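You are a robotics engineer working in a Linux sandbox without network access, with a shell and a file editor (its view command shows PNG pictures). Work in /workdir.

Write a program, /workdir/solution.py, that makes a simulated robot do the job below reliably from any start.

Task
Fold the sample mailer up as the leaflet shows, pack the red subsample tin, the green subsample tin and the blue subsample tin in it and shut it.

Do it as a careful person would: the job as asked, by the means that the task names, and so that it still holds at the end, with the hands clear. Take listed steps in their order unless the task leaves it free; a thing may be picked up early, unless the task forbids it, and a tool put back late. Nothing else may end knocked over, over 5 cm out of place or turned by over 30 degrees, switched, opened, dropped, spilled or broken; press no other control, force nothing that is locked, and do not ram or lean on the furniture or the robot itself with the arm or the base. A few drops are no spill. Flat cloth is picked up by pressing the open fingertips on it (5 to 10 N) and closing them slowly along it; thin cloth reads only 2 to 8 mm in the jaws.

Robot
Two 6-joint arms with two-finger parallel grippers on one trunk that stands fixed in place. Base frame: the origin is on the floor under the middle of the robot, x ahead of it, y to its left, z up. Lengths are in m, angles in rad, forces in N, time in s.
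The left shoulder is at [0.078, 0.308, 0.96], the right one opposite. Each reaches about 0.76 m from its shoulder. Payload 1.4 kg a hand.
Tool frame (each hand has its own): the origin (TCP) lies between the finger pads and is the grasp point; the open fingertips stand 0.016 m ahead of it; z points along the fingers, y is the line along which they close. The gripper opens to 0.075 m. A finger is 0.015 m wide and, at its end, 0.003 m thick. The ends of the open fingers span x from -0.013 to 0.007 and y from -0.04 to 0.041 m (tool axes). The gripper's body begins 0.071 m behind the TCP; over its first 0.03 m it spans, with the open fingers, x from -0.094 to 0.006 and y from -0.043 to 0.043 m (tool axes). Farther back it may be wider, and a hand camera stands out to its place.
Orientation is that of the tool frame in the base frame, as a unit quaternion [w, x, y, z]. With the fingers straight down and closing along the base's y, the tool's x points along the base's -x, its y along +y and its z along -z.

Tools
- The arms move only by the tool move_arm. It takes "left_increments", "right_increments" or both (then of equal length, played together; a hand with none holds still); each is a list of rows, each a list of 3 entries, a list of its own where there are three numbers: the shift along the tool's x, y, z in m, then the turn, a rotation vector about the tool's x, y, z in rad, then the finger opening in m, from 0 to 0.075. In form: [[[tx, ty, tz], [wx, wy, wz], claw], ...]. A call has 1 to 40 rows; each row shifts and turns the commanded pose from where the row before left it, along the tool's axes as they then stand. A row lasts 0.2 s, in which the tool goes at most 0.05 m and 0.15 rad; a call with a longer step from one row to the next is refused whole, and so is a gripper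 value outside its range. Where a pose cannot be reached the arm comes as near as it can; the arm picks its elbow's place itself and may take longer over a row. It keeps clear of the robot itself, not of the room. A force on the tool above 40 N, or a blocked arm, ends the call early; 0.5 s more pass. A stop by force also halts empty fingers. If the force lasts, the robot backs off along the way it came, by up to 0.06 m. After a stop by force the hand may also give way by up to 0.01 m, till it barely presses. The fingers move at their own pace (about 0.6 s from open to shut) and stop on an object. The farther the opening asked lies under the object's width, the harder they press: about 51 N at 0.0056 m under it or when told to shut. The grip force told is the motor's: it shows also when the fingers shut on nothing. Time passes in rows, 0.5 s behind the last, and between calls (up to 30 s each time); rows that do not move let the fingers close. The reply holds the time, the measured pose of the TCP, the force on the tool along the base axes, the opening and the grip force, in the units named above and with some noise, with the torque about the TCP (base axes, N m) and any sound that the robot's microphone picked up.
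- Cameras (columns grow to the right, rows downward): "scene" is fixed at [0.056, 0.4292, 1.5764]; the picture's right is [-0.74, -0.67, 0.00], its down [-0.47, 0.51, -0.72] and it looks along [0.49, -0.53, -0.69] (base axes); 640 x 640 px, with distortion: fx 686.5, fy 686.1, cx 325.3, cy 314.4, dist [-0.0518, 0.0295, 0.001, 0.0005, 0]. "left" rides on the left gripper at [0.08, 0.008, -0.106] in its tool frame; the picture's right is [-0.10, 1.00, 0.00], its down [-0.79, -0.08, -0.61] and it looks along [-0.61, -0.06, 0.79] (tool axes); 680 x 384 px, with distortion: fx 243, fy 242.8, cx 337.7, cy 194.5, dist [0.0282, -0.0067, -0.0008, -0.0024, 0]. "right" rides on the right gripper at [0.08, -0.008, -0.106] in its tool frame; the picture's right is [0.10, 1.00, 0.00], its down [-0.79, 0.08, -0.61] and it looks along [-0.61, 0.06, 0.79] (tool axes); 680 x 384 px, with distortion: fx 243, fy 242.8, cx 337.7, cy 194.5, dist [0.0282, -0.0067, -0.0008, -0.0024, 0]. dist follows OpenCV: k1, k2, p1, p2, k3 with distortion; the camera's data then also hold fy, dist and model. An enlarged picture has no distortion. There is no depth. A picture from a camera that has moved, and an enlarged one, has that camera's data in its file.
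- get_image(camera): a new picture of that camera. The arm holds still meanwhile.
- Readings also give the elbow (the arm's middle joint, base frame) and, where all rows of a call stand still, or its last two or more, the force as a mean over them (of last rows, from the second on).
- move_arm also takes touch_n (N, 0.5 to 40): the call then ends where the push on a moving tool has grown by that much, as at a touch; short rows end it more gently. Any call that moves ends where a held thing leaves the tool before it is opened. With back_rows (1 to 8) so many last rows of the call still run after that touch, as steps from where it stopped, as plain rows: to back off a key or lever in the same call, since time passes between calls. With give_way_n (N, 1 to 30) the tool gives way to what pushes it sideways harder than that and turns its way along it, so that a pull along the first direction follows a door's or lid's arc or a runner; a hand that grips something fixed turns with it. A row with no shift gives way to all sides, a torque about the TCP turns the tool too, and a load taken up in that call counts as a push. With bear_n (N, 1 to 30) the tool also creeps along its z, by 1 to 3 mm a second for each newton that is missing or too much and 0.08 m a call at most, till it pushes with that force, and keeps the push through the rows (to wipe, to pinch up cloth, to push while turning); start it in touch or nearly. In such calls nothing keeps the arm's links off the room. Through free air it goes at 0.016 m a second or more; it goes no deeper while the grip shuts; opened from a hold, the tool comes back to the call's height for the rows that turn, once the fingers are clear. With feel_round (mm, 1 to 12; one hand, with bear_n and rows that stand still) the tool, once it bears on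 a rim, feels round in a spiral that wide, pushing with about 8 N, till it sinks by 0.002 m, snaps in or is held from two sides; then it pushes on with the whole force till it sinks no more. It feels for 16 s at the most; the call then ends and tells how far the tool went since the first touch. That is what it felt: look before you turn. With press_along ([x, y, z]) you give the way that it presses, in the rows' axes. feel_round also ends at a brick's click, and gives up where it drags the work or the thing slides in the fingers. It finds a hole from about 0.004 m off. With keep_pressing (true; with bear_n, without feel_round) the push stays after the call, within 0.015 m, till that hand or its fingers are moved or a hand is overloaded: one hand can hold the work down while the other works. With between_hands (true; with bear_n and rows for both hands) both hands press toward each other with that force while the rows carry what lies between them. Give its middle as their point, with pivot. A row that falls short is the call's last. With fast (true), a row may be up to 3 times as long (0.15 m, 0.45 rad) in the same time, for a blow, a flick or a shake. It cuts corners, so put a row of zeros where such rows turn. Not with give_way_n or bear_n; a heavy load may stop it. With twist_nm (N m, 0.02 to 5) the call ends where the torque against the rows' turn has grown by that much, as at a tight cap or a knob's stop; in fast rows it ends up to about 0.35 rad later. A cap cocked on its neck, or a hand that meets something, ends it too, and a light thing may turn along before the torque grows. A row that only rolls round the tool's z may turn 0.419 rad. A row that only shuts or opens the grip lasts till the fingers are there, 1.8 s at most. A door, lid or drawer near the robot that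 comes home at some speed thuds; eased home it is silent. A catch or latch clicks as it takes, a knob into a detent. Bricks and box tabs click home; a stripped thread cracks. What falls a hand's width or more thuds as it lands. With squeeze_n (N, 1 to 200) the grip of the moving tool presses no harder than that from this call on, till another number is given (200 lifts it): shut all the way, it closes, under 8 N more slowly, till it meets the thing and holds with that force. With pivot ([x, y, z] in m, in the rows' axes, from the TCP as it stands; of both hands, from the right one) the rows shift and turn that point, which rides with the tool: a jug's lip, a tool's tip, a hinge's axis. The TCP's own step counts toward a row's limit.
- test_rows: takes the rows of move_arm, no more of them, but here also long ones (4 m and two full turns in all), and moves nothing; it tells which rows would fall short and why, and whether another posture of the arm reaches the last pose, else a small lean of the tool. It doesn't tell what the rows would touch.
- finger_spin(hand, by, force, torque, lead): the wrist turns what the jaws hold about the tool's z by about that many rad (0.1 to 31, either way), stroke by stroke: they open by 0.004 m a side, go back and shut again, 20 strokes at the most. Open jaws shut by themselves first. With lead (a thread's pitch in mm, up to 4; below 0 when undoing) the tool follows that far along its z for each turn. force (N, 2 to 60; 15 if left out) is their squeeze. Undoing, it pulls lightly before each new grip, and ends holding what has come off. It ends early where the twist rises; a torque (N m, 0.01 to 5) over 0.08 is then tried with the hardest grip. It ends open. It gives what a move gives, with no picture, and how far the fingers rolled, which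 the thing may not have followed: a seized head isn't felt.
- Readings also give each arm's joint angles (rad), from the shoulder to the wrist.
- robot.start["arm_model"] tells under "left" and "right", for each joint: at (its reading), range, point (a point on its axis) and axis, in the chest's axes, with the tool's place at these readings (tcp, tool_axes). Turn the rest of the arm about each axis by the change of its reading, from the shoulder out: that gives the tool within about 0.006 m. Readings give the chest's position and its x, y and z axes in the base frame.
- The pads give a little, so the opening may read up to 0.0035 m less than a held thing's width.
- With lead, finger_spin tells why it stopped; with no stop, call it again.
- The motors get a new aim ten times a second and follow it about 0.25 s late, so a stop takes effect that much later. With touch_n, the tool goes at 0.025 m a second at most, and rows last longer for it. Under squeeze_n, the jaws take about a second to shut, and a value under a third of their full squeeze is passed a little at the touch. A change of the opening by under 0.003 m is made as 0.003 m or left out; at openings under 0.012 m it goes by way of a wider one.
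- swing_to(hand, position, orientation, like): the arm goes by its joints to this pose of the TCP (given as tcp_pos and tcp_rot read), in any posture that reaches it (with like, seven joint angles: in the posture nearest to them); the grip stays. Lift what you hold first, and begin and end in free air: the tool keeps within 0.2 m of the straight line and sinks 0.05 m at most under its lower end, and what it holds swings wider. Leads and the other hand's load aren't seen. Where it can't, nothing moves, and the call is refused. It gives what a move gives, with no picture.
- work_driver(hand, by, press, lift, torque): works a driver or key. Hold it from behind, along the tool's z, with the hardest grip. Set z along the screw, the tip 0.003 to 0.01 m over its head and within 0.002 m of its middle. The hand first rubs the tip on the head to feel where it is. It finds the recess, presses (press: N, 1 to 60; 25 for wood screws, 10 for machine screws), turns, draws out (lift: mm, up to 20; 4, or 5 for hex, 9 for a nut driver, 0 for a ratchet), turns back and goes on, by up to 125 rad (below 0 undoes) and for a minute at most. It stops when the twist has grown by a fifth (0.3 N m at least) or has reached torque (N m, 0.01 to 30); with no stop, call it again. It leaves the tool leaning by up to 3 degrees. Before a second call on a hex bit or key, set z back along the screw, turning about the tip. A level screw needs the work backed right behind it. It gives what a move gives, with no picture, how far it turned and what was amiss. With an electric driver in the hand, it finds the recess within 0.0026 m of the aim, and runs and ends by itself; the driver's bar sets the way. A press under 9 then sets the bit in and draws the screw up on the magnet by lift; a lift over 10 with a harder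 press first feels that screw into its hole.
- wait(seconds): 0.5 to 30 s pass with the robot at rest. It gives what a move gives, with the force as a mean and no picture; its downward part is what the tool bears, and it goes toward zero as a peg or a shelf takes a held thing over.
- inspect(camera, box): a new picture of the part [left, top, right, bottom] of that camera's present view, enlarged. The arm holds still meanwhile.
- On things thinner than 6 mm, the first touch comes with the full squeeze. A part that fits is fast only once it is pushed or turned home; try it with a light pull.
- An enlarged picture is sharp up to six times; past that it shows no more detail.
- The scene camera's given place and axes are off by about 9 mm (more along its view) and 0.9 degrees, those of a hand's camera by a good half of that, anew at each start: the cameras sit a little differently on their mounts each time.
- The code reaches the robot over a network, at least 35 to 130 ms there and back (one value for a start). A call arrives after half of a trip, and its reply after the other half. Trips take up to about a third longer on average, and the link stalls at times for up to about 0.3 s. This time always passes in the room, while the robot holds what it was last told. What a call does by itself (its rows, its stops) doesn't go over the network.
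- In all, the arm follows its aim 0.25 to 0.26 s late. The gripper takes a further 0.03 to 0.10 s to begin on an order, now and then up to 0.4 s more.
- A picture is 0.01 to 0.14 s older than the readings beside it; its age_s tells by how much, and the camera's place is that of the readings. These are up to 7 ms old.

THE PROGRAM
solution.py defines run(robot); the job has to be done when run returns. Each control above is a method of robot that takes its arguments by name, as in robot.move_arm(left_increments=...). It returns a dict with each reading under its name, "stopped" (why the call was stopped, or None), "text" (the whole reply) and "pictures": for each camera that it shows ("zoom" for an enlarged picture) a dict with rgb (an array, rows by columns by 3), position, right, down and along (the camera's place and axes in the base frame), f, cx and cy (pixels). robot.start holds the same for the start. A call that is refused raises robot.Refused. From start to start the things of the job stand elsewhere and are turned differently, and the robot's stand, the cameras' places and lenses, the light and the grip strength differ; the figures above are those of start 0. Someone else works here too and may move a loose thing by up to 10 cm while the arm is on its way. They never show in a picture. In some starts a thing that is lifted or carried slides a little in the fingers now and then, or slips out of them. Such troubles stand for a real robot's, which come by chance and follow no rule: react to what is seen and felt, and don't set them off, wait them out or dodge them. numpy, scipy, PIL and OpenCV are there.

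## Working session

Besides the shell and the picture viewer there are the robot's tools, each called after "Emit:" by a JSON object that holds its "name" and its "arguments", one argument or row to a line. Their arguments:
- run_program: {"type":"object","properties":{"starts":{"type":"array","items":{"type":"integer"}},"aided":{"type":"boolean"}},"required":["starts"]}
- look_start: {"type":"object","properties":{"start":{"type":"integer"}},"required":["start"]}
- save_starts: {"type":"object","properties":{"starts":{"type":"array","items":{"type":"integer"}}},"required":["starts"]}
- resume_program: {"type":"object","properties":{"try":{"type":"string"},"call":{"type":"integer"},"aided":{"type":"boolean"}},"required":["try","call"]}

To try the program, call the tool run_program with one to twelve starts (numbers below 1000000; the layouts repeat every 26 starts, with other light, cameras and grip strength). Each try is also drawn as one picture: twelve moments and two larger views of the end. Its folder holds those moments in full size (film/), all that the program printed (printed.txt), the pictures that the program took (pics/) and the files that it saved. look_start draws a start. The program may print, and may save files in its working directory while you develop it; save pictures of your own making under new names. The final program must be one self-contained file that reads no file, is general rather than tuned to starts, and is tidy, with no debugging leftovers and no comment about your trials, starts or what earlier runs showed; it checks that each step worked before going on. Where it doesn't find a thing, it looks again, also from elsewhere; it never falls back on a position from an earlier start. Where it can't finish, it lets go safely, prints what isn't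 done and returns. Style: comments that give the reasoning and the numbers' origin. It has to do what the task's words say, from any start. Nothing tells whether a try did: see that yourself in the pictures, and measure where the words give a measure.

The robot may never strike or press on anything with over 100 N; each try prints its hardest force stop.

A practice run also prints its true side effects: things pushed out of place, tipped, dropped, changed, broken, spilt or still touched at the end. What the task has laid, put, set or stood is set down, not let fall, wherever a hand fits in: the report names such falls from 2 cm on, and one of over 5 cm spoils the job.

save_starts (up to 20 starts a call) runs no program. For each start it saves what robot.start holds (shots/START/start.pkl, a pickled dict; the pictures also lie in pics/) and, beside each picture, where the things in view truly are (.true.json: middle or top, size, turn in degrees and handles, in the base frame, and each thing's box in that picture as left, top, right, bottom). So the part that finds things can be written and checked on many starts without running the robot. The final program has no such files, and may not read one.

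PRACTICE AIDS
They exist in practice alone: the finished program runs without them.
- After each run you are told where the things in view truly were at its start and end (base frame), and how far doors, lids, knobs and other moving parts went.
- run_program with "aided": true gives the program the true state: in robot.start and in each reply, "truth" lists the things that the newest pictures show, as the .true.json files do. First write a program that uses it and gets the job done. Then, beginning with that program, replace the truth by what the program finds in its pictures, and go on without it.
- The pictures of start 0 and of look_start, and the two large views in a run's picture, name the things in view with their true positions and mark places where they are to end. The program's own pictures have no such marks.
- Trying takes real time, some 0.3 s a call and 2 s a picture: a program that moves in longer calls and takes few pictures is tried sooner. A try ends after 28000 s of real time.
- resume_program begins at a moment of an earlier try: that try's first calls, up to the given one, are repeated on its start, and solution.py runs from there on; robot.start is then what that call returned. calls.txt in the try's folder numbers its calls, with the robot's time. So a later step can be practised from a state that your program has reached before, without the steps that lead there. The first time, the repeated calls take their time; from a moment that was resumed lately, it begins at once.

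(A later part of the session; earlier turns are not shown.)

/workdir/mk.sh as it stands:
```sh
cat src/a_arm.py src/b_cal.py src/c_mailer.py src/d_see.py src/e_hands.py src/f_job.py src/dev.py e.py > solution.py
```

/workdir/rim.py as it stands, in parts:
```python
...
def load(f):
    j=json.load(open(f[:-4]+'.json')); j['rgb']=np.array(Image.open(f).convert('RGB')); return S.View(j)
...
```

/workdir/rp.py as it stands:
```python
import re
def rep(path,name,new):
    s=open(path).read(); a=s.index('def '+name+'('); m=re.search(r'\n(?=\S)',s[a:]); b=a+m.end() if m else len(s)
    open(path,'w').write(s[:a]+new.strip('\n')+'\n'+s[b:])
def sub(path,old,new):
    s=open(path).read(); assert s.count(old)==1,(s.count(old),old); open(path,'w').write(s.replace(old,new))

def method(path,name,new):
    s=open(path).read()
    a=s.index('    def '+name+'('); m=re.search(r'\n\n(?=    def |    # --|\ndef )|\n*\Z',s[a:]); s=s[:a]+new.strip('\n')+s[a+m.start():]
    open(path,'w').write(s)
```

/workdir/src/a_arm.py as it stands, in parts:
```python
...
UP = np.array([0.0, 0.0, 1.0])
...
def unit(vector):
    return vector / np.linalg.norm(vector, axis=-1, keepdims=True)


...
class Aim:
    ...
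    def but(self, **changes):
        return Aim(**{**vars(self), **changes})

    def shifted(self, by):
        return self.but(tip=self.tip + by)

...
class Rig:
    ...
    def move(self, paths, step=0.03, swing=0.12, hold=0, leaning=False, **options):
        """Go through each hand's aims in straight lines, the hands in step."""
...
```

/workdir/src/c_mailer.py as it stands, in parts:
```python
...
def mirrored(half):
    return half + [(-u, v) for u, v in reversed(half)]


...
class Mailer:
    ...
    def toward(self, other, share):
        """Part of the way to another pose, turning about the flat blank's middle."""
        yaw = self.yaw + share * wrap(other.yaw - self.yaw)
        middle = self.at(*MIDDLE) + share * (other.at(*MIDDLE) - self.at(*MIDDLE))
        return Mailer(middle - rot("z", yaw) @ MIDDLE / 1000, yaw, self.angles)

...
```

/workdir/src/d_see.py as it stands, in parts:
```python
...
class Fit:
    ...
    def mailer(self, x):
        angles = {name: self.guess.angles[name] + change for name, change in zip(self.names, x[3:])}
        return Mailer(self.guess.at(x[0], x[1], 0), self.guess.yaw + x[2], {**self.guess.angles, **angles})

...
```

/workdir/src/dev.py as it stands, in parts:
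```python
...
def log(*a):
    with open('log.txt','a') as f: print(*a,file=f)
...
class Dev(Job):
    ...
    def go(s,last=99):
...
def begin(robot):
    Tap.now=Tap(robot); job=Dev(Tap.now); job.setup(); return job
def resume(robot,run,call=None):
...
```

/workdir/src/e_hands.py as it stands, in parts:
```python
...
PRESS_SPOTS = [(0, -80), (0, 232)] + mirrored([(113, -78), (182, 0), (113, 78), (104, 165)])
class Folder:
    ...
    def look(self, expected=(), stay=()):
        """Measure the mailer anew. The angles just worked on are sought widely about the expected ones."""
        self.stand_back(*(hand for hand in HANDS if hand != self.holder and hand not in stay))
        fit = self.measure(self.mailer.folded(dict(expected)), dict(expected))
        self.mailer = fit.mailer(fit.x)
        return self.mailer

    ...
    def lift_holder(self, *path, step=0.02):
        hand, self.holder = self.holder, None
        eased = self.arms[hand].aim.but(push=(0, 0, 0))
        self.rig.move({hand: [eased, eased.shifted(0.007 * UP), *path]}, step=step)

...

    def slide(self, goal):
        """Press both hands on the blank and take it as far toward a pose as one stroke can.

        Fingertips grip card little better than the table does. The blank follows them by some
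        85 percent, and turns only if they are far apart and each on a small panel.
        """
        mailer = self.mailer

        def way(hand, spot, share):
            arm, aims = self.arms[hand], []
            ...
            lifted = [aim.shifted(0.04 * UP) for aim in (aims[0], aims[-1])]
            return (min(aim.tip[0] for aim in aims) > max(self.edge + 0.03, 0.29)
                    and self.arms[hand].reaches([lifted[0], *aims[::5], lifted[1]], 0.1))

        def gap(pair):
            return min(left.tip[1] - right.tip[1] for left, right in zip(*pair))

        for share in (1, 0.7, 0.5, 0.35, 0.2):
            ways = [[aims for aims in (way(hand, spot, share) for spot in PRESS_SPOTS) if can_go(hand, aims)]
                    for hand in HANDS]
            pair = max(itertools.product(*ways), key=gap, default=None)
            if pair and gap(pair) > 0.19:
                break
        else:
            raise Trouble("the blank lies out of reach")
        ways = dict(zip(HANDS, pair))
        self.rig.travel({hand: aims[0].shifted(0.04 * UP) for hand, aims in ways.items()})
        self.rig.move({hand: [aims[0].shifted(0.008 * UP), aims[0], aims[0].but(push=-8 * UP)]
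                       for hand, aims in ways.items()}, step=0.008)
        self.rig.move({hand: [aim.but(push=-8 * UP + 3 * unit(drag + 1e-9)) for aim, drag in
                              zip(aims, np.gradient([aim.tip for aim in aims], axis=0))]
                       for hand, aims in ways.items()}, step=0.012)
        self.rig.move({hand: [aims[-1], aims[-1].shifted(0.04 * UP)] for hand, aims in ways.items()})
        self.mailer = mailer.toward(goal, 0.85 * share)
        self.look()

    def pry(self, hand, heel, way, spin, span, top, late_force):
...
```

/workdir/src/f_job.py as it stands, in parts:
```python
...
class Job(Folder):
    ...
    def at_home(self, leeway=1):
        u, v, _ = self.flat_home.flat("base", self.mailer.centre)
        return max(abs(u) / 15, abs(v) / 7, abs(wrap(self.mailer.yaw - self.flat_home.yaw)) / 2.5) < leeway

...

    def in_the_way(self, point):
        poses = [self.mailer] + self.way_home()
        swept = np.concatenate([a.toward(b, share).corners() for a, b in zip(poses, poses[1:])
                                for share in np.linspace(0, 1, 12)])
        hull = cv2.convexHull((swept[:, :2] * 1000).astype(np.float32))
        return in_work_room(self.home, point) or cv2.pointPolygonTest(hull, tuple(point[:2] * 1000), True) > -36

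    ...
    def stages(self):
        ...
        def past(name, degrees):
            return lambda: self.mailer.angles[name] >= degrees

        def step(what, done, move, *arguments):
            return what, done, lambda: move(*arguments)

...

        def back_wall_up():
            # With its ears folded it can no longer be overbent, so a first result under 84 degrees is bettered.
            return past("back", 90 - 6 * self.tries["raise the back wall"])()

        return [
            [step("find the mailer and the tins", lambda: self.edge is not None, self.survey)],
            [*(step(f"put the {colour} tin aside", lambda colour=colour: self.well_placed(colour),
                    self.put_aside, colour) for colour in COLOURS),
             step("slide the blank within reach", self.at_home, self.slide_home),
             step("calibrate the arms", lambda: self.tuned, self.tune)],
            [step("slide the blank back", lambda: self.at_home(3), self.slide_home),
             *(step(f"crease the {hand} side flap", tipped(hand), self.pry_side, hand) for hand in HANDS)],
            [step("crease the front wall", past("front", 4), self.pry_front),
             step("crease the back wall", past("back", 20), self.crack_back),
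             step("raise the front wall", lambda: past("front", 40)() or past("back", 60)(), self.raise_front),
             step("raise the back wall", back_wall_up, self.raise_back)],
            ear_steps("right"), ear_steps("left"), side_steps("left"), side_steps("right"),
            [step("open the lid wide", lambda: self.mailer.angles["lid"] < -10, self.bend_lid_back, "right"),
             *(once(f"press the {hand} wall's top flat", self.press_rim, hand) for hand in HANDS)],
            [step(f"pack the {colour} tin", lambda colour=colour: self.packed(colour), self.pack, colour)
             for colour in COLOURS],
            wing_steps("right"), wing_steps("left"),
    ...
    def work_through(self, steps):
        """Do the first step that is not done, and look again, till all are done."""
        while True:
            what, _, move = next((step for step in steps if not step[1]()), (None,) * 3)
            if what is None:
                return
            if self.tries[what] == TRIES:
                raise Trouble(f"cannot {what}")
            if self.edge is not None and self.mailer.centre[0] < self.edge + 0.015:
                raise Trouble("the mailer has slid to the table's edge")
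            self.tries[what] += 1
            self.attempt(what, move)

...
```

```bash
cd /workdir && python3 - <<'E'
from rp import sub
sub('src/e_hands.py','''    def slide(self, goal):
''','''    def slide(self, goal, spots=PRESS_SPOTS):
''')
sub('src/e_hands.py','''for spot in PRESS_SPOTS) if can_go''','''for spot in spots) if can_go''')
sub('src/f_job.py','''    def in_the_way(self, point):
''','''    def slide_back(self):
        """Slide the blank home by its side walls, which lie flat even when the other walls are creased."""
        if self.holder:
            self.lift_holder(self.arms[self.holder].aim.but(push=(0, 0, 0)).shifted(0.06 * UP))
        self.slide(self.flat_home, mirrored([(122, 0)]))

    def in_the_way(self, point):
''')
sub('src/f_job.py','''        def back_wall_up():
''','''        def in_place():
            # Creasing may drag the blank. Nearer than 0.366 m, a hand under its front wall meets the robot's shelf.
            return past("front", 40)() or past("back", 60)() or self.at_home(4) and self.mailer.centre[0] > 0.366

        def back_wall_up():
''')
sub('src/f_job.py','''            [step("crease the front wall", past("front", 4), self.pry_front),
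''','''            [step("slide the blank back", in_place, self.slide_back),
             step("crease the front wall", past("front", 4), self.pry_front),
''')
E
cat > e.py <<'E'
def run(robot):
    job = begin(robot)
    press, done = job.press_down, []
    def dragged(u, v, *rest):
        if job.what == 'crease the back wall' and (u, v) == (-40, 25) and not done and job.layout != 22:
            done.append(1)
            way = {13: [-0.03, 0, 0], 1: [-0.07, 0.02, 0], 2: [-0.05, -0.03, 0]}.get(job.layout, [-0.075, 0, 0])
            aim = job.arms['left'].aim
            job.rig.move({'left': [aim.but(push=-8 * UP), aim.shifted(np.array(way)).but(push=-8 * UP + 3 * unit(np.array(way)))]}, step=0.012)
            log('   dragged', way)
        return press(u, v, *rest)
    job.press_down = dragged
    job.go(4)
E
sh mk.sh; grep -n "def mirrored" -A4 src/*.py
```

```text
src/c_mailer.py:5:def mirrored(half):
src/c_mailer.py-6-    return half + [(-u, v) for u, v in reversed(half)]
src/c_mailer.py-7-
src/c_mailer.py-8-
src/c_mailer.py-9-EAR = [(90, 54.5), (132.5, 54.5), (136.7, 58.5), (136.7, 91.5), (112.5, 105.7), (90, 107.3)]
```

Emit:
{"name": "run_program", "arguments": {
  "starts": [412,403,417,418,409,404],
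  "aided": true
}}

```text
start 412: the program ran to its end; ended at 559 s after 316 calls; force stops 0; side effects: mailer front is still touched; picture: runs/162_start412/film.png
truly, at the start (base frame, m): sample mailer middle [0.363, -0.067, 0.741], turned -100.0 degrees; subsample tin middle [0.536, 0.131, 0.749], turned 132.0 degrees; sample mailer inside top [0.367, -0.068, 0.743], turned -100.0 degrees; subsample tin middle [0.425, 0.221, 0.749], turned 113.0 degrees; subsample tin middle [0.338, -0.47, 0.749], turned -102.0 degrees; sample mailer left front ear middle [0.304, 0.057, 0.741], turned to -0.0 degrees (shut 90.0, open 0.0); sample mailer front wall middle [0.284, -0.054, 0.741], turned to 0.0 degrees (shut 90.0, open 0.0); sample mailer left outer wall middle [0.383, 0.053, 0.741], turned to -0.0 degrees (shut 90.0, open 0.0); sample mailer left wall top middle [0.389, 0.085, 0.741], turned to -0.0 degrees (shut 90.0, open 0.0); sample mailer left inner wall middle [0.394, 0.116, 0.741], turned to -0.0 degrees (shut 90.0, open 0.0); sample mailer right front ear middle [0.266, -0.165, 0.741], turned to -0.0 degrees (shut 90.0, open 0.0); sample mailer right outer wall middle [0.342, -0.188, 0.741], turned to -0.0 degrees (shut 90.0, open 0.0); sample mailer right wall top middle [0.337, -0.22, 0.741], turned to -0.0 degrees (shut 90.0, open 0.0); sample mailer right inner wall middle [0.331, -0.251, 0.741], turned to -0.0 degrees (shut 90.0, open 0.0); sample mailer left back ear middle [0.46, 0.03, 0.741], turned to 0.0 degrees (shut 90.0, open 0.0); sample mailer right back ear middle [0.422, -0.192, 0.741], turned to 0.0 degrees (shut 90.0, open 0.0)
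truly, at the end (base frame, m): sample mailer middle [0.424, -0.022, 0.742], turned -95.0 degrees; subsample tin middle [0.593, 0.222, 0.749], turned 143.0 degrees; sample mailer inside top [0.428, -0.022, 0.743], turned -95.0 degrees; subsample tin middle [0.432, 0.322, 0.749], turned 129.0 degrees; subsample tin middle [0.338, -0.47, 0.749], turned -102.0 degrees; sample mailer left front ear middle [0.382, 0.095, 0.769], turned to 0.0 degrees (shut 90.0, open 0.0); sample mailer front wall middle [0.371, -0.017, 0.77], turned to 86.7 degrees (shut 90.0, open 0.0); sample mailer left outer wall middle [0.436, 0.1, 0.742], turned to 0.5 degrees (shut 90.0, open 0.0); sample mailer left wall top middle [0.439, 0.132, 0.742], turned to -0.6 degrees (shut 90.0, open 0.0); sample mailer back wall middle [0.482, -0.028, 0.77], turned to 75.7 degrees (shut 90.0, open 0.0); sample mailer left back ear middle [0.498, 0.083, 0.767], turned to -15.0 degrees (shut 90.0, open 0.0); sample mailer left inner wall middle [0.442, 0.163, 0.748], turned to 12.7 degrees (shut 90.0, open 0.0); sample mailer left lid wing middle [0.512, 0.073, 0.846], turned to 0.5 degrees (shut 90.0, open 0.0); sample mailer lid middle [0.502, -0.029, 0.846], turned to -0.1 degrees (shut 90.0, open 0.0); sample mailer right front ear middle [0.384, -0.113, 0.77], turned to 79.4 degrees (shut 90.0, open 0.0); sample mailer right back ear middle [0.452, -0.119, 0.774], turned to 79.6 degrees (shut 90.0, open 0.0)
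truly, parts that move: sample mailer left front ear turns from 90 (shut) to 0 (open) degrees: -0 at the start, -0 to -0 on the way, 0 at the end; sample mailer front wall turns from 90 (shut) to 0 (open) degrees: 0 at the start, 0 to 102.5 on the way, 86.7 at the end; sample mailer left outer wall turns from 90 (shut) to 0 (open) degrees: -0 at the start, -0.2 to 3.4 on the way, 0.5 at the end; sample mailer left wall top turns from 90 (shut) to 0 (open) degrees: -0 at the start, -0.8 to 3 on the way, -0.6 at the end; sample mailer left inner wall turns from 90 (shut) to 0 (open) degrees: -0 at the start, -0 to 37 on the way, 12.7 at the end; sample mailer right front ear turns from 90 (shut) to 0 (open) degrees: -0 at the start, -0 to 135.9 on the way, 79.4 at the end; sample mailer right outer wall turns from 90 (shut) to 0 (open) degrees: -0 at the start, -0.1 to 1.2 on the way, 0 at the end; sample mailer right wall top turns from 90 (shut) to 0 (open) degrees: -0 at the start, -0.6 to 2.3 on the way, -0.2 at the end

start 403: the program ran to its end; ended at 631 s after 373 calls; force stops 0; side effects: mailer front is still touched; picture: runs/162_start403/film.png
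truly, at the start (base frame, m): sample mailer middle [0.375, -0.171, 0.741], turned -136.0 degrees; subsample tin middle [0.294, 0.106, 0.749], turned -40.0 degrees; sample mailer inside top [0.378, -0.174, 0.743], turned -136.0 degrees; subsample tin middle [0.541, 0.161, 0.749], turned 125.0 degrees; subsample tin middle [0.544, -0.459, 0.749], turned 126.0 degrees; sample mailer right outer wall middle [0.286, -0.255, 0.741], turned to -0.0 degrees (shut 90.0, open 0.0); sample mailer right wall top middle [0.263, -0.278, 0.741], turned to -0.0 degrees (shut 90.0, open 0.0); sample mailer right back ear middle [0.348, -0.306, 0.741], turned to 0.0 degrees (shut 90.0, open 0.0); sample mailer right front ear middle [0.239, -0.191, 0.741], turned to -0.0 degrees (shut 90.0, open 0.0); sample mailer right inner wall middle [0.24, -0.299, 0.741], turned to -0.0 degrees (shut 90.0, open 0.0); sample mailer back wall middle [0.431, -0.229, 0.741], turned to -0.0 degrees (shut 90.0, open 0.0); sample mailer front wall middle [0.32, -0.113, 0.741], turned to 0.0 degrees (shut 90.0, open 0.0); sample mailer right lid wing middle [0.411, -0.357, 0.741], turned to 0.0 degrees (shut 90.0, open 0.0); sample mailer lid middle [0.485, -0.286, 0.741], turned to -0.0 degrees (shut 90.0, open 0.0); sample mailer left outer wall middle [0.464, -0.086, 0.741], turned to -0.0 degrees (shut 90.0, open 0.0); sample mailer left back ear middle [0.511, -0.15, 0.741], turned to 0.0 degrees (shut 90.0, open 0.0)
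truly, at the end (base frame, m): sample mailer middle [0.428, -0.024, 0.742], turned -96.0 degrees; subsample tin middle [0.294, 0.342, 0.749], turned 9.0 degrees; sample mailer inside top [0.432, -0.025, 0.743], turned -96.0 degrees; subsample tin middle [0.596, 0.262, 0.749], turned 137.0 degrees; subsample tin middle [0.544, -0.459, 0.749], turned 126.0 degrees; sample mailer left front ear middle [0.387, 0.093, 0.769], turned to 0.0 degrees (shut 90.0, open 0.0); sample mailer front wall middle [0.375, -0.019, 0.77], turned to 86.2 degrees (shut 90.0, open 0.0); sample mailer left outer wall middle [0.441, 0.098, 0.742], turned to 0.6 degrees (shut 90.0, open 0.0); sample mailer left wall top middle [0.444, 0.13, 0.742], turned to 0.0 degrees (shut 90.0, open 0.0); sample mailer back wall middle [0.484, -0.03, 0.77], turned to 80.4 degrees (shut 90.0, open 0.0); sample mailer left back ear middle [0.508, 0.076, 0.767], turned to -35.9 degrees (shut 90.0, open 0.0); sample mailer left lid wing middle [0.508, 0.071, 0.848], turned to 0.4 degrees (shut 90.0, open 0.0); sample mailer left inner wall middle [0.448, 0.16, 0.749], turned to 12.8 degrees (shut 90.0, open 0.0); sample mailer lid middle [0.497, -0.031, 0.848], turned to 0.2 degrees (shut 90.0, open 0.0); sample mailer right front ear middle [0.388, -0.112, 0.771], turned to 85.6 degrees (shut 90.0, open 0.0); sample mailer right back ear middle [0.453, -0.121, 0.772], turned to 80.9 degrees (shut 90.0, open 0.0)
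truly, parts that move: sample mailer right outer wall turns from 90 (shut) to 0 (open) degrees: -0 at the start, -0.1 to 2.8 on the way, 0.1 at the end; sample mailer right wall top turns from 90 (shut) to 0 (open) degrees: -0 at the start, -1.1 to 2.4 on the way, 0.1 at the end; sample mailer right back ear turns from 90 (shut) to 0 (open) degrees: 0 at the start, -70 to 138.6 on the way, 80.9 at the end; sample mailer right front ear turns from 90 (shut) to 0 (open) degrees: -0 at the start, -0 to 146.2 on the way, 85.6 at the end; sample mailer right inner wall turns from 90 (shut) to 0 (open) degrees: -0 at the start, -0 to 38.2 on the way, 13.1 at the end; sample mailer back wall turns from 90 (shut) to 0 (open) degrees: -0 at the start, -0.1 to 160 on the way, 80.4 at the end; sample mailer front wall turns from 90 (shut) to 0 (open) degrees: 0 at the start, 0 to 107.2 on the way, 86.2 at the end; sample mailer right lid wing turns from 90 (shut) to 0 (open) degrees: 0 at the start, -20.9 to 26.9 on the way, -2.9 at the end

start 417: the program ran to its end; ended at 446 s after 240 calls; force stops 0; side effects: mailer is still touched; mailer back is still touched; picture: runs/162_start417/film.png
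truly, at the start (base frame, m): sample mailer middle [0.463, 0.139, 0.741], turned -122.0 degrees; subsample tin middle [0.721, 0.241, 0.749], turned -27.0 degrees; sample mailer inside top [0.466, 0.137, 0.743], turned -122.0 degrees; subsample tin middle [0.544, 0.466, 0.749], turned 164.0 degrees; subsample tin middle [0.571, -0.214, 0.749], turned 26.0 degrees; sample mailer right inner wall middle [0.364, -0.019, 0.741], turned to -0.0 degrees (shut 90.0, open 0.0); sample mailer left front ear middle [0.455, 0.277, 0.741], turned to -0.0 degrees (shut 90.0, open 0.0); sample mailer right wall top middle [0.381, 0.008, 0.741], turned to -0.0 degrees (shut 90.0, open 0.0); sample mailer right front ear middle [0.336, 0.086, 0.741], turned to -0.0 degrees (shut 90.0, open 0.0); sample mailer right outer wall middle [0.398, 0.035, 0.741], turned to -0.0 degrees (shut 90.0, open 0.0); sample mailer front wall middle [0.395, 0.182, 0.741], turned to 0.0 degrees (shut 90.0, open 0.0); sample mailer left outer wall middle [0.528, 0.243, 0.741], turned to -0.0 degrees (shut 90.0, open 0.0); sample mailer left wall top middle [0.545, 0.271, 0.741], turned to -0.0 degrees (shut 90.0, open 0.0); sample mailer left inner wall middle [0.562, 0.297, 0.741], turned to -0.0 degrees (shut 90.0, open 0.0); sample mailer right back ear middle [0.47, 0.002, 0.741], turned to 0.0 degrees (shut 90.0, open 0.0); sample mailer left back ear middle [0.59, 0.193, 0.741], turned to 0.0 degrees (shut 90.0, open 0.0)
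truly, at the end (base frame, m): sample mailer middle [0.351, -0.005, 0.742], turned -97.0 degrees; subsample tin middle [0.623, 0.356, 0.749], turned -17.0 degrees; sample mailer inside top [0.355, -0.005, 0.744], turned -97.0 degrees; subsample tin middle [0.544, 0.466, 0.749], turned 164.0 degrees; subsample tin middle [0.553, -0.287, 0.749], turned 18.0 degrees; sample mailer back wall middle [0.429, -0.014, 0.753], turned to 23.3 degrees (shut 90.0, open 0.0); sample mailer left back ear middle [0.441, 0.098, 0.752], turned to 0.3 degrees (shut 90.0, open 0.0); sample mailer left outer wall middle [0.365, 0.117, 0.743], turned to 0.5 degrees (shut 90.0, open 0.0); sample mailer left wall top middle [0.369, 0.149, 0.743], turned to -0.7 degrees (shut 90.0, open 0.0); sample mailer front wall middle [0.272, 0.004, 0.749], turned to 10.2 degrees (shut 90.0, open 0.0); sample mailer lid middle [0.501, -0.022, 0.783], turned to 0.3 degrees (shut 90.0, open 0.0); sample mailer left front ear middle [0.286, 0.116, 0.748], turned to 0.1 degrees (shut 90.0, open 0.0); sample mailer left lid wing middle [0.514, 0.08, 0.783], turned to 0.4 degrees (shut 90.0, open 0.0); sample mailer left inner wall middle [0.373, 0.18, 0.749], turned to 13.5 degrees (shut 90.0, open 0.0); sample mailer right back ear middle [0.415, -0.125, 0.752], turned to 0.7 degrees (shut 90.0, open 0.0); sample mailer right outer wall middle [0.337, -0.126, 0.743], turned to 0.7 degrees (shut 90.0, open 0.0)
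truly, parts that move: sample mailer right inner wall turns from 90 (shut) to 0 (open) degrees: -0 at the start, -0 to 37.7 on the way, 13.1 at the end; sample mailer left front ear turns from 90 (shut) to 0 (open) degrees: -0 at the start, -0 to 0.1 on the way, 0.1 at the end; sample mailer right wall top turns from 90 (shut) to 0 (open) degrees: -0 at the start, -0.6 to 2.5 on the way, -0.5 at the end; sample mailer right front ear turns from 90 (shut) to 0 (open) degrees: -0 at the start, -0 to 0.1 on the way, 0.1 at the end; sample mailer right outer wall turns from 90 (shut) to 0 (open) degrees: -0 at the start, -0.1 to 2.6 on the way, 0.7 at the end; sample mailer front wall turns from 90 (shut) to 0 (open) degrees: 0 at the start, 0 to 28.5 on the way, 10.2 at the end; sample mailer left outer wall turns from 90 (shut) to 0 (open) degrees: -0 at the start, -0.2 to 3.8 on the way, 0.5 at the end; sample mailer left wall top turns from 90 (shut) to 0 (open) degrees: -0 at the start, -0.9 to 1.7 on the way, -0.7 at the end

start 418: the program ran to its end; ended at 645 s after 355 calls; force stops 0; side effects: mailer front is still touched; picture: runs/162_start418/film.png
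truly, at the start (base frame, m): sample mailer middle [0.401, -0.128, 0.741], turned -103.0 degrees; subsample tin middle [0.583, 0.07, 0.749], turned -150.0 degrees; sample mailer inside top [0.405, -0.129, 0.743], turned -103.0 degrees; subsample tin middle [0.53, 0.172, 0.749], turned 168.0 degrees; subsample tin middle [0.588, -0.329, 0.749], turned 92.0 degrees; sample mailer right front ear middle [0.298, -0.219, 0.741], turned to -0.0 degrees (shut 90.0, open 0.0); sample mailer right outer wall middle [0.373, -0.247, 0.741], turned to -0.0 degrees (shut 90.0, open 0.0); sample mailer right wall top middle [0.365, -0.279, 0.741], turned to -0.0 degrees (shut 90.0, open 0.0); sample mailer front wall middle [0.323, -0.11, 0.741], turned to 0.0 degrees (shut 90.0, open 0.0); sample mailer right inner wall middle [0.358, -0.309, 0.741], turned to -0.0 degrees (shut 90.0, open 0.0); sample mailer right back ear middle [0.452, -0.256, 0.741], turned to 0.0 degrees (shut 90.0, open 0.0); sample mailer back wall middle [0.479, -0.147, 0.741], turned to -0.0 degrees (shut 90.0, open 0.0); sample mailer left front ear middle [0.35, 0.0, 0.741], turned to -0.0 degrees (shut 90.0, open 0.0); sample mailer right lid wing middle [0.533, -0.265, 0.741], turned to 0.0 degrees (shut 90.0, open 0.0); sample mailer left outer wall middle [0.429, -0.009, 0.741], turned to -0.0 degrees (shut 90.0, open 0.0); sample mailer lid middle [0.556, -0.165, 0.741], turned to -0.0 degrees (shut 90.0, open 0.0)
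truly, at the end (base frame, m): sample mailer middle [0.422, -0.022, 0.742], turned -95.0 degrees; subsample tin middle [0.607, 0.244, 0.749], turned -132.0 degrees; sample mailer inside top [0.426, -0.022, 0.743], turned -95.0 degrees; subsample tin middle [0.527, 0.326, 0.749], turned -175.0 degrees; subsample tin middle [0.588, -0.329, 0.749], turned 92.0 degrees; sample mailer left front ear middle [0.38, 0.095, 0.769], turned to 0.0 degrees (shut 90.0, open 0.0); sample mailer front wall middle [0.369, -0.017, 0.77], turned to 87.3 degrees (shut 90.0, open 0.0); sample mailer left outer wall middle [0.433, 0.1, 0.742], turned to 0.6 degrees (shut 90.0, open 0.0); sample mailer left wall top middle [0.436, 0.133, 0.742], turned to 0.2 degrees (shut 90.0, open 0.0); sample mailer back wall middle [0.478, -0.027, 0.77], turned to 81.6 degrees (shut 90.0, open 0.0); sample mailer left back ear middle [0.502, 0.079, 0.767], turned to -40.3 degrees (shut 90.0, open 0.0); sample mailer left lid wing middle [0.499, 0.075, 0.849], turned to 0.4 degrees (shut 90.0, open 0.0); sample mailer left inner wall middle [0.439, 0.163, 0.749], turned to 13.6 degrees (shut 90.0, open 0.0); sample mailer lid middle [0.489, -0.028, 0.848], turned to -0.3 degrees (shut 90.0, open 0.0); sample mailer right front ear middle [0.383, -0.112, 0.77], turned to 79.0 degrees (shut 90.0, open 0.0); sample mailer right back ear middle [0.447, -0.117, 0.772], turned to 81.8 degrees (shut 90.0, open 0.0)
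truly, parts that move: sample mailer right front ear turns from 90 (shut) to 0 (open) degrees: -0 at the start, -0 to 135.1 on the way, 79 at the end; sample mailer right outer wall turns from 90 (shut) to 0 (open) degrees: -0 at the start, -0.1 to 2.4 on the way, 0 at the end; sample mailer right wall top turns from 90 (shut) to 0 (open) degrees: -0 at the start, -1 to 3.1 on the way, 0.1 at the end; sample mailer front wall turns from 90 (shut) to 0 (open) degrees: 0 at the start, 0 to 100.7 on the way, 87.3 at the end; sample mailer right inner wall turns from 90 (shut) to 0 (open) degrees: -0 at the start, -0 to 37.3 on the way, 12.7 at the end; sample mailer right back ear turns from 90 (shut) to 0 (open) degrees: 0 at the start, -75.4 to 140.1 on the way, 81.8 at the end; sample mailer back wall turns from 90 (shut) to 0 (open) degrees: -0 at the start, -0 to 161.7 on the way, 81.6 at the end; sample mailer left front ear turns from 90 (shut) to 0 (open) degrees: -0 at the start, -0 to 0.1 on the way, 0 at the end

start 409: the program ran to its end; ended at 872 s after 553 calls; force stops 0; side effects: none; picture: runs/162_start409/film.png
truly, at the start (base frame, m): sample mailer middle [0.465, -0.161, 0.741], turned 171.0 degrees; subsample tin middle [0.623, 0.161, 0.749], turned -120.0 degrees; sample mailer inside top [0.465, -0.165, 0.743], turned 171.0 degrees; subsample tin middle [0.399, 0.238, 0.749], turned 63.0 degrees; subsample tin middle [0.631, -0.433, 0.749], turned 163.0 degrees; sample mailer right back ear middle [0.342, -0.223, 0.741], turned to 0.0 degrees (shut 90.0, open 0.0); sample mailer right lid wing middle [0.339, -0.304, 0.741], turned to 0.0 degrees (shut 90.0, open 0.0); sample mailer right outer wall middle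 [0.344, -0.143, 0.741], turned to -0.0 degrees (shut 90.0, open 0.0); sample mailer right wall top middle [0.312, -0.138, 0.741], turned to -0.0 degrees (shut 90.0, open 0.0); sample mailer right inner wall middle [0.281, -0.134, 0.741], turned to -0.0 degrees (shut 90.0, open 0.0); sample mailer right front ear middle [0.366, -0.066, 0.741], turned to -0.0 degrees (shut 90.0, open 0.0); sample mailer back wall middle [0.453, -0.241, 0.741], turned to -0.0 degrees (shut 90.0, open 0.0); sample mailer lid middle [0.441, -0.319, 0.741], turned to -0.0 degrees (shut 90.0, open 0.0); sample mailer tuck flap middle [0.43, -0.393, 0.741], turned to -0.0 degrees (shut 90.0, open 0.0); sample mailer front wall middle [0.477, -0.082, 0.741], turned to 0.0 degrees (shut 90.0, open 0.0); sample mailer left lid wing middle [0.543, -0.335, 0.741], turned to 0.0 degrees (shut 90.0, open 0.0)
truly, at the end (base frame, m): sample mailer middle [0.307, -0.001, 0.758], turned -106.0 degrees; subsample tin middle [0.588, 0.223, 0.749], turned -114.0 degrees; sample mailer inside top [0.311, -0.002, 0.758], turned -106.0 degrees; subsample tin middle [0.404, 0.319, 0.749], turned 77.0 degrees; subsample tin middle [0.592, -0.438, 0.749], turned 162.0 degrees; sample mailer left inner wall middle [0.36, 0.177, 0.765], turned to 13.3 degrees (shut 90.0, open 0.0); sample mailer left wall top middle [0.35, 0.148, 0.759], turned to -0.5 degrees (shut 90.0, open 0.0); sample mailer left front ear middle [0.267, 0.128, 0.785], turned to 0.0 degrees (shut 90.0, open 0.0); sample mailer left outer wall middle [0.341, 0.117, 0.758], turned to 1.1 degrees (shut 90.0, open 0.0); sample mailer right inner wall middle [0.259, -0.18, 0.765], turned to 13.5 degrees (shut 90.0, open 0.0); sample mailer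 right wall top middle [0.265, -0.15, 0.759], turned to -0.4 degrees (shut 90.0, open 0.0); sample mailer left back ear middle [0.412, 0.087, 0.742], turned to 0.6 degrees (shut 90.0, open 0.0); sample mailer right back ear middle [0.35, -0.13, 0.742], turned to 0.5 degrees (shut 90.0, open 0.0); sample mailer right outer wall middle [0.274, -0.118, 0.758], turned to 1.2 degrees (shut 90.0, open 0.0); sample mailer right lid wing middle [0.43, -0.143, 0.742], turned to 0.3 degrees (shut 90.0, open 0.0); sample mailer front wall middle [0.235, 0.02, 0.786], turned to 6.9 degrees (shut 90.0, open 0.0)
truly, parts that move: sample mailer right back ear turns from 90 (shut) to 0 (open) degrees: 0 at the start, 0 to 0.6 on the way, 0.5 at the end; sample mailer right lid wing turns from 90 (shut) to 0 (open) degrees: 0 at the start, -0.1 to 0.5 on the way, 0.3 at the end; sample mailer right outer wall turns from 90 (shut) to 0 (open) degrees: -0 at the start, -0.1 to 2.1 on the way, 1.2 at the end; sample mailer right wall top turns from 90 (shut) to 0 (open) degrees: -0 at the start, -0.6 to 2 on the way, -0.4 at the end; sample mailer right inner wall turns from 90 (shut) to 0 (open) degrees: -0 at the start, -0 to 38.8 on the way, 13.5 at the end; sample mailer right front ear turns from 90 (shut) to 0 (open) degrees: -0 at the start, -0.1 to 0.4 on the way, 0.2 at the end; sample mailer back wall turns from 90 (shut) to 0 (open) degrees: -0 at the start, -0 to 76.9 on the way, 17.3 at the end; sample mailer lid turns from 90 (shut) to 0 (open) degrees: -0 at the start, -0.1 to 0.4 on the way, 0 at the end
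Could not crease the back wall yet: .
Could not crease the back wall yet: .
Could not crease the back wall yet: .
Could not crease the back wall yet: .
Could not crease the back wall yet: .
Could not crease the back wall yet: .
Could not crease the back wall yet: .
Could not crease the back wall yet: .
Could not crease the back wall yet: .

start 404: the program ran to its end; ended at 307 s after 178 calls; force stops 0; side effects: mailer back is still touched; mailer lid is still touched; picture: runs/162_start404/film.png
truly, at the start (base frame, m): sample mailer middle [0.415, -0.036, 0.741], turned -94.0 degrees; subsample tin middle [0.647, 0.247, 0.749], turned -32.0 degrees; sample mailer inside top [0.419, -0.037, 0.743], turned -94.0 degrees; subsample tin middle [0.669, 0.095, 0.749], turned 157.0 degrees; subsample tin middle [0.541, -0.316, 0.749], turned -140.0 degrees; sample mailer left inner wall middle [0.428, 0.15, 0.741], turned to -0.0 degrees (shut 90.0, open 0.0); sample mailer left wall top middle [0.426, 0.118, 0.741], turned to -0.0 degrees (shut 90.0, open 0.0); sample mailer left front ear middle [0.344, 0.081, 0.741], turned to -0.0 degrees (shut 90.0, open 0.0); sample mailer left outer wall middle [0.423, 0.086, 0.741], turned to -0.0 degrees (shut 90.0, open 0.0); sample mailer right front ear middle [0.329, -0.143, 0.741], turned to -0.0 degrees (shut 90.0, open 0.0); sample mailer front wall middle [0.335, -0.031, 0.741], turned to -0.0 degrees (shut 90.0, open 0.0); sample mailer right outer wall middle [0.407, -0.158, 0.741], turned to -0.0 degrees (shut 90.0, open 0.0); sample mailer left back ear middle [0.502, 0.071, 0.741], turned to 0.0 degrees (shut 90.0, open 0.0); sample mailer right wall top middle [0.405, -0.191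, 0.741], turned to -0.0 degrees (shut 90.0, open 0.0); sample mailer right inner wall middle [0.402, -0.222, 0.741], turned to -0.0 degrees (shut 90.0, open 0.0); sample mailer right back ear middle [0.486, -0.154, 0.741], turned to 0.0 degrees (shut 90.0, open 0.0)
truly, at the end (base frame, m): sample mailer middle [0.345, -0.021, 0.769], turned -99.0 degrees; subsample tin middle [0.647, 0.247, 0.749], turned -32.0 degrees; sample mailer inside top [0.35, -0.021, 0.768], turned -99.0 degrees; subsample tin middle [0.541, -0.316, 0.749], turned -140.0 degrees; sample mailer back wall middle [0.417, -0.031, 0.742], turned to 32.0 degrees (shut 90.0, open 0.0); sample mailer left back ear middle [0.433, 0.08, 0.742], turned to 0.3 degrees (shut 90.0, open 0.0); sample mailer lid middle [0.495, -0.043, 0.741], turned to 0.4 degrees (shut 90.0, open 0.0); sample mailer left lid wing middle [0.511, 0.059, 0.742], turned to 0.5 degrees (shut 90.0, open 0.0); sample mailer left outer wall middle [0.364, 0.1, 0.77], turned to 1.7 degrees (shut 90.0, open 0.0); sample mailer left wall top middle [0.37, 0.132, 0.771], turned to -0.8 degrees (shut 90.0, open 0.0); sample mailer tuck flap middle [0.57, -0.055, 0.742], turned to 0.0 degrees (shut 90.0, open 0.0); sample mailer left inner wall middle [0.378, 0.162, 0.777], turned to 13.1 degrees (shut 90.0, open 0.0); sample mailer right back ear middle [0.399, -0.142, 0.742], turned to 0.0 degrees (shut 90.0, open 0.0); sample mailer right lid wing middle [0.48, -0.145, 0.742], turned to 0.0 degrees (shut 90.0, open 0.0); sample mailer front wall middle [0.28, -0.011, 0.815], turned to 6.9 degrees (shut 90.0, open 0.0); sample mailer left front ear middle [0.298, 0.1, 0.814], turned to 0.0 degrees (shut 90.0, open 0.0)
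truly, parts that move: sample mailer left inner wall turns from 90 (shut) to 0 (open) degrees: -0 at the start, -0 to 37.9 on the way, 13.1 at the end; sample mailer left wall top turns from 90 (shut) to 0 (open) degrees: -0 at the start, -0.9 to 2.4 on the way, -0.8 at the end; sample mailer left front ear turns from 90 (shut) to 0 (open) degrees: -0 at the start, -0 to -0 on the way, 0 at the end; sample mailer left outer wall turns from 90 (shut) to 0 (open) degrees: -0 at the start, -0.1 to 2.6 on the way, 1.7 at the end; sample mailer right front ear turns from 90 (shut) to 0 (open) degrees: -0 at the start, -0 to -0 on the way, 0 at the end; sample mailer front wall turns from 90 (shut) to 0 (open) degrees: -0 at the start, -0 to 15.8 on the way, 6.9 at the end; sample mailer right outer wall turns from 90 (shut) to 0 (open) degrees: -0 at the start, -0.1 to 0.9 on the way, 0.9 at the end; sample mailer left back ear turns from 90 (shut) to 0 (open) degrees: 0 at the start, 0 to 0.3 on the way, 0.3 at the end
```

```bash
cd /workdir && for s in 412 403 417 418 409 404; do echo "== $s"; grep -v "swing" runs/162_start$s/log.txt | sed -n '/crease the front wall/,$p' | cut -c1-150 | head -34; done
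```

```text
== 412
148 crease the front wall
   160 M4,1,-1 fw=5   
160 crease the back wall
   193 M8,5,1 fw=7 bw=30   
193 raise the front wall
   217 M10,8,3 fw=50   
217 raise the back wall
   225 M10,7,3    
   251 M6,-1,3 bw=135 rlw=-17   
   265 M5,9,2 bw=88 rbe=-15 rlw=-4 lbe=-15   
265 fold the right back ear in
   278 M-6,10,1 fw=86   
   291 M-7,10,0 rbe=57   
291 fold the right back ear in
   302 M-6,11,0 bw=76 rbe=82   
302 fold the right front ear in
   316 M-6,11,0 rfe=79   
DONE
MB 861 calls 316 pics 79 time 559 real 455
== 403
155 crease the front wall
   165 M-2,-3,-0 fw=6   
165 crease the back wall
   dragged [-0.03, 0, 0]
   206 M-8,-36,-2 fw=10 bw=-1   
206 slide the blank back
   214 M-2,-6,1 bw=10   
214 crease the back wall
   256 M-1,-7,1 fw=10 bw=31   
256 raise the front wall
   277 M-1,-7,1 fw=53   
277 raise the back wall
   282 M-1,-7,1    
   305 M-2,-16,2 bw=135 l=5 rlw=-15   
   319 M-10,-19,6 bw=94 rbe=-36 rlw=-2 lbe=-36   
319 fold the right back ear in
   334 M-3,8,0 fw=86 l=0   
   348 M-3,7,-0 rbe=58   
348 fold the right back ear in
   359 M-3,8,-0 bw=81 rbe=83   
359 fold the right front ear in
   373 M-3,8,-0 rfe=85   
DONE
MB 788 calls 373 pics 86 time 631 real 494
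== 417
155 crease the front wall
   165 M-3,1,0 fw=8   
165 crease the back wall
   dragged [-0.07, 0.02, 0]
   203 M-21,-68,-2 fw=59 bw=0 row=7 lbe=6 low=8 bw!31 fw!9 !1,-8 t32 ag0.67 WIDE
203 crease the back wall
   240 M-20,-77,-0 fw=14 bw=22   
GIVEN UP the mailer has slid to the table's edge
MB 768 calls 240 pics 70 time 446 real 423
== 418
152 crease the front wall
   162 M10,-2,-0 fw=7   
162 crease the back wall
   dragged [-0.05, -0.03, 0]
   205 M41,-44,1 fw=19 bw=0 fw!9 t3  
205 slide the blank back
   213 M11,-8,-0 fw=9 bw=14   
213 crease the back wall
   253 M11,-9,0 fw=9 bw=31   
253 raise the front wall
   271 M13,-7,1 fw=50   
271 raise the back wall
   276 M13,-6,1    
   292 M14,-9,3 bw=136 l=5 rlw=-15   
   306 M10,-6,3 bw=94 l=-0 rbe=-42 rlw=-4 lbe=-41   
306 fold the right back ear in
   315 M-6,5,1 fw=87   
   329 M-6,5,1 rbe=54   
329 fold the right back ear in
   340 M-5,5,0 bw=82 rbe=85   
340 fold the right front ear in
   355 M-6,6,0 rfe=79   
DONE
MB 802 calls 355 pics 83 time 644 real 500
== 409
192 crease the front wall
   202 M-2,-9,-1 fw=7   
202 crease the back wall
   dragged [-0.075, 0, 0]
   238 M-11,-89,-9 fw=82 bw=0 row=6 lfe=8 lwt=13 liw=18 bw!32 lwt!-1 lfe!0 !-1,-6 t32 ag0.72 WIDE
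238 crease the back wall
  FAR 268 right hand out of reach, approached as far as the arm can row 3 (row 3: the arm would meet the other arm; short by 0.004 m and 0.0 rad)
  TROUBLE 270 an arm fell short of its way crack_back/follow/_logged/move/send/heed
   280 M-11,-92,-9  lfe!0 lwt!-1 t20 ag0.73 
280 crease the back wall
  FAR 303 right hand out of reach, approached as far as the arm can row 2 (row 2: the arm would meet the other arm; short by 0.006 m and 0.0 rad)
  TROUBLE 305 an arm fell short of its way crack_back/follow/_logged/move/send/heed
   315 M-13,-96,-10 lwt=7 liw=12 lfe!0 lwt!-1 t19  
315 crease the back wall
  FAR 342 right hand out of reach, approached as far as the arm can row 3 (row 3: the arm would meet the other arm; short by 0.007 m and 0.0 rad)
  TROUBLE 344 an arm fell short of its way crack_back/follow/_logged/move/send/heed
   354 M-14,-100,-10   t19  
354 crease the back wall
  FAR 377 right hand out of reach, approached as far as the arm can row 2 (row 2: the arm would meet the other arm; short by 0.007 m and 0.0 rad)
  TROUBLE 379 an arm fell short of its way crack_back/follow/_logged/move/send/heed
   389 M-14,-104,-10   t18  
389 crease the back wall
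  FAR 405 right hand out of reach, approached as far as the arm can row 1 (row 1: the arm would meet the robot's body; short by 0.006 m and 0.035 rad)
  TROUBLE 407 an arm fell short of its way crack_back/follow/_logged/move/send/heed
  FAR 410 right hand out of reach, approached as far as the arm can row 1 (row 1: the arm would meet the robot's body; short by 0.014 m and 0.017 rad)
  FAR 413 right hand out of reach, approached as far as the arm can row 1 (row 1: the arm would meet the robot's body; short by 0.034 m and 0.035 rad)
   421 M-14,-108,-10  fw!7 t18  
421 crease the back wall
  FAR 436 right hand out of reach, approached as far as the arm can row 6 (row 6: the arm would meet the robot's body; short by 0.007 m and 0.017 rad)
  TROUBLE 438 an arm fell short of its way crack_back/follow/_logged/move/send/heed
  FAR 441 right hand out of reach, approached as far as the arm can row 1 (row 1: the arm would meet the robot's body; short by 0.021 m and 0.017 rad)
  FAR 444 right hand out of reach, approached as far as the arm can row 1 (row 1: the arm would meet the robot's body; short by 0.04 m and 0.035 rad)
   452 M-15,-113,-10  lfe!0 t18  
452 crease the back wall
== 404
131 crease the front wall
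   142 M-1,-3,2 fw=5   
142 crease the back wall
   dragged [-0.075, 0, 0]
   178 M-4,-78,-2 fw=71 bw=-0 row=8 low=8 bw!32 fw!7 !1,-7 t32 ag0.72 WIDE
GIVEN UP the mailer has slid to the table's edge
MB 743 calls 178 pics 63 time 303 real 330
```

```bash
cd /workdir && python3 - <<'E'
from rp import sub
sub('src/e_hands.py','''    def slide(self, goal, spots=PRESS_SPOTS):
''','''    def slide(self, goal, spots=PRESS_SPOTS, expected=()):
''')
sub('src/e_hands.py','''        self.mailer = mailer.toward(goal, 0.85 * share)
        self.look()
''','''        self.mailer = mailer.toward(goal, 0.85 * share)
        self.look(expected)
''')
sub('src/f_job.py','''        """Slide the blank home by its side walls, which lie flat even when the other walls are creased."""
''','''        """Slide the half-creased blank home by its side walls, or by its back ears if those overhang the table."""
''')
sub('src/f_job.py','''mirrored([(122, 0)]))''','''mirrored([(122, 0), (122, 38), (113, 78)]), {"front": 10, "back": 20})''')
sub('src/f_job.py','''            return past("front", 40)() or past("back", 60)() or self.at_home(4) and self.mailer.centre[0] > 0.366
''','''            raised = past("back", 60)() or past("back", 20)() and past("front", 40)()
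            return raised or self.at_home(4) and self.mailer.centre[0] > max(0.366, self.edge + 0.02)
''')
sub('src/f_job.py','''            if self.edge is not None and self.mailer.centre[0] < self.edge + 0.015:
''','''            if not what.startswith(("find", "slide")) and self.mailer.centre[0] < self.edge + 0.015:
''')
E
cat > e.py <<'E'
def run(robot):
    here = np.array(robot.start['left_tcp_pos'])
    best = min(('162_start409', 238), ('162_start417', 203), ('162_start404', 142), key=lambda r: np.linalg.norm(pickle.load(open(f'/workdir/runs/{r[0]}/state_{r[1]}.pkl', 'rb'))['arms']['left']['read_pose'][0] - here))
    job = resume(robot, *best)
    press, done = job.press_down, []
    def dragged(u, v, *rest):
        if job.what == 'crease the back wall' and (u, v) == (-40, 25) and not done and best[1] == 142:
            done.append(1)
            way = [-0.095, 0, 0]
            aim = job.arms['left'].aim
            job.rig.move({'left': [aim.but(push=-8 * UP), aim.shifted(np.array(way)).but(push=-8 * UP + 3 * unit(np.array(way)))]}, step=0.012)
            log('   dragged', way)
        return press(u, v, *rest)
    job.press_down = dragged
    job.go(3)
E
sh mk.sh; grep -n "def toward" -A8 src/c_mailer.py
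```

```text
60:    def toward(self, other, share):
61-        """Part of the way to another pose, turning about the flat blank's middle."""
62-        yaw = self.yaw + share * wrap(other.yaw - self.yaw)
63-        middle = self.at(*MIDDLE) + share * (other.at(*MIDDLE) - self.at(*MIDDLE))
64-        return Mailer(middle - rot("z", yaw) @ MIDDLE / 1000, yaw, self.angles)
65-
66-    def corners(self):
67-        return np.array([self.on(name, *corner) for name in PANELS for corner in PANELS[name][3]])
68-
```

Emit:
{"name": "resume_program", "arguments": {
  "try": "162_start409",
  "call": 238,
  "aided": true
}}

```text
start 409: the program ran to its end; ended at 540 s after 76 calls; force stops 0; side effects: none; picture: runs/163_start409/film.png
truly, at the start (base frame, m): sample mailer middle [0.465, -0.161, 0.741], turned 171.0 degrees; subsample tin middle [0.623, 0.161, 0.749], turned -120.0 degrees; sample mailer inside top [0.465, -0.165, 0.743], turned 171.0 degrees; subsample tin middle [0.399, 0.238, 0.749], turned 63.0 degrees; subsample tin middle [0.631, -0.433, 0.749], turned 163.0 degrees; sample mailer right back ear middle [0.342, -0.223, 0.741], turned to 0.0 degrees (shut 90.0, open 0.0); sample mailer right lid wing middle [0.339, -0.304, 0.741], turned to 0.0 degrees (shut 90.0, open 0.0); sample mailer right outer wall middle [0.344, -0.143, 0.741], turned to -0.0 degrees (shut 90.0, open 0.0); sample mailer right wall top middle [0.312, -0.138, 0.741], turned to -0.0 degrees (shut 90.0, open 0.0); sample mailer right inner wall middle [0.281, -0.134, 0.741], turned to -0.0 degrees (shut 90.0, open 0.0); sample mailer right front ear middle [0.366, -0.066, 0.741], turned to -0.0 degrees (shut 90.0, open 0.0); sample mailer back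 wall middle [0.453, -0.241, 0.741], turned to -0.0 degrees (shut 90.0, open 0.0); sample mailer lid middle [0.441, -0.319, 0.741], turned to -0.0 degrees (shut 90.0, open 0.0); sample mailer tuck flap middle [0.43, -0.393, 0.741], turned to -0.0 degrees (shut 90.0, open 0.0); sample mailer front wall middle [0.477, -0.082, 0.741], turned to 0.0 degrees (shut 90.0, open 0.0); sample mailer left lid wing middle [0.543, -0.335, 0.741], turned to 0.0 degrees (shut 90.0, open 0.0)
truly, at the end (base frame, m): sample mailer middle [0.414, -0.017, 0.741], turned -91.0 degrees; subsample tin middle [0.588, 0.223, 0.749], turned -114.0 degrees; sample mailer inside top [0.418, -0.017, 0.743], turned -91.0 degrees; subsample tin middle [0.404, 0.319, 0.749], turned 77.0 degrees; subsample tin middle [0.592, -0.438, 0.749], turned 162.0 degrees; sample mailer left lid wing middle [0.46, 0.085, 0.849], turned to 0.4 degrees (shut 90.0, open 0.0); sample mailer left inner wall middle [0.418, 0.168, 0.748], turned to 13.2 degrees (shut 90.0, open 0.0); sample mailer right lid wing middle [0.456, -0.121, 0.85], turned to -1.4 degrees (shut 90.0, open 0.0); sample mailer right inner wall middle [0.41, -0.203, 0.749], turned to 13.5 degrees (shut 90.0, open 0.0); sample mailer left front ear middle [0.346, 0.097, 0.762], turned to 0.0 degrees (shut 90.0, open 0.0); sample mailer left wall top middle [0.417, 0.137, 0.742], turned to 0.0 degrees (shut 90.0, open 0.0); sample mailer right wall top middle [0.41, -0.172, 0.742], turned to 0.2 degrees (shut 90.0, open 0.0); sample mailer right front ear middle [0.341, -0.128, 0.762], turned to 0.5 degrees (shut 90.0, open 0.0); sample mailer left outer wall middle [0.417, 0.105, 0.742], turned to 0.0 degrees (shut 90.0, open 0.0); sample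 mailer right outer wall middle [0.411, -0.14, 0.742], turned to 0.7 degrees (shut 90.0, open 0.0); sample mailer left back ear middle [0.48, 0.088, 0.77], turned to -40.1 degrees (shut 90.0, open 0.0)
truly, parts that move: sample mailer right back ear turns from 90 (shut) to 0 (open) degrees: 0 at the start, -75 to 0.6 on the way, -40.2 at the end; sample mailer right lid wing turns from 90 (shut) to 0 (open) degrees: 0 at the start, -19.8 to 27.9 on the way, -1.4 at the end; sample mailer right outer wall turns from 90 (shut) to 0 (open) degrees: -0 at the start, -0.1 to 2.7 on the way, 0.7 at the end; sample mailer right wall top turns from 90 (shut) to 0 (open) degrees: -0 at the start, -0.6 to 2 on the way, 0.2 at the end; sample mailer right inner wall turns from 90 (shut) to 0 (open) degrees: -0 at the start, -0 to 38.8 on the way, 13.5 at the end; sample mailer right front ear turns from 90 (shut) to 0 (open) degrees: -0 at the start, -0.1 to 0.5 on the way, 0.5 at the end; sample mailer back wall turns from 90 (shut) to 0 (open) degrees: -0 at the start, -0 to 161.5 on the way, 94.7 at the end; sample mailer lid turns from 90 (shut) to 0 (open) degrees: -0 at the start, -14.6 to 6.3 on the way, -0.7 at the end
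```

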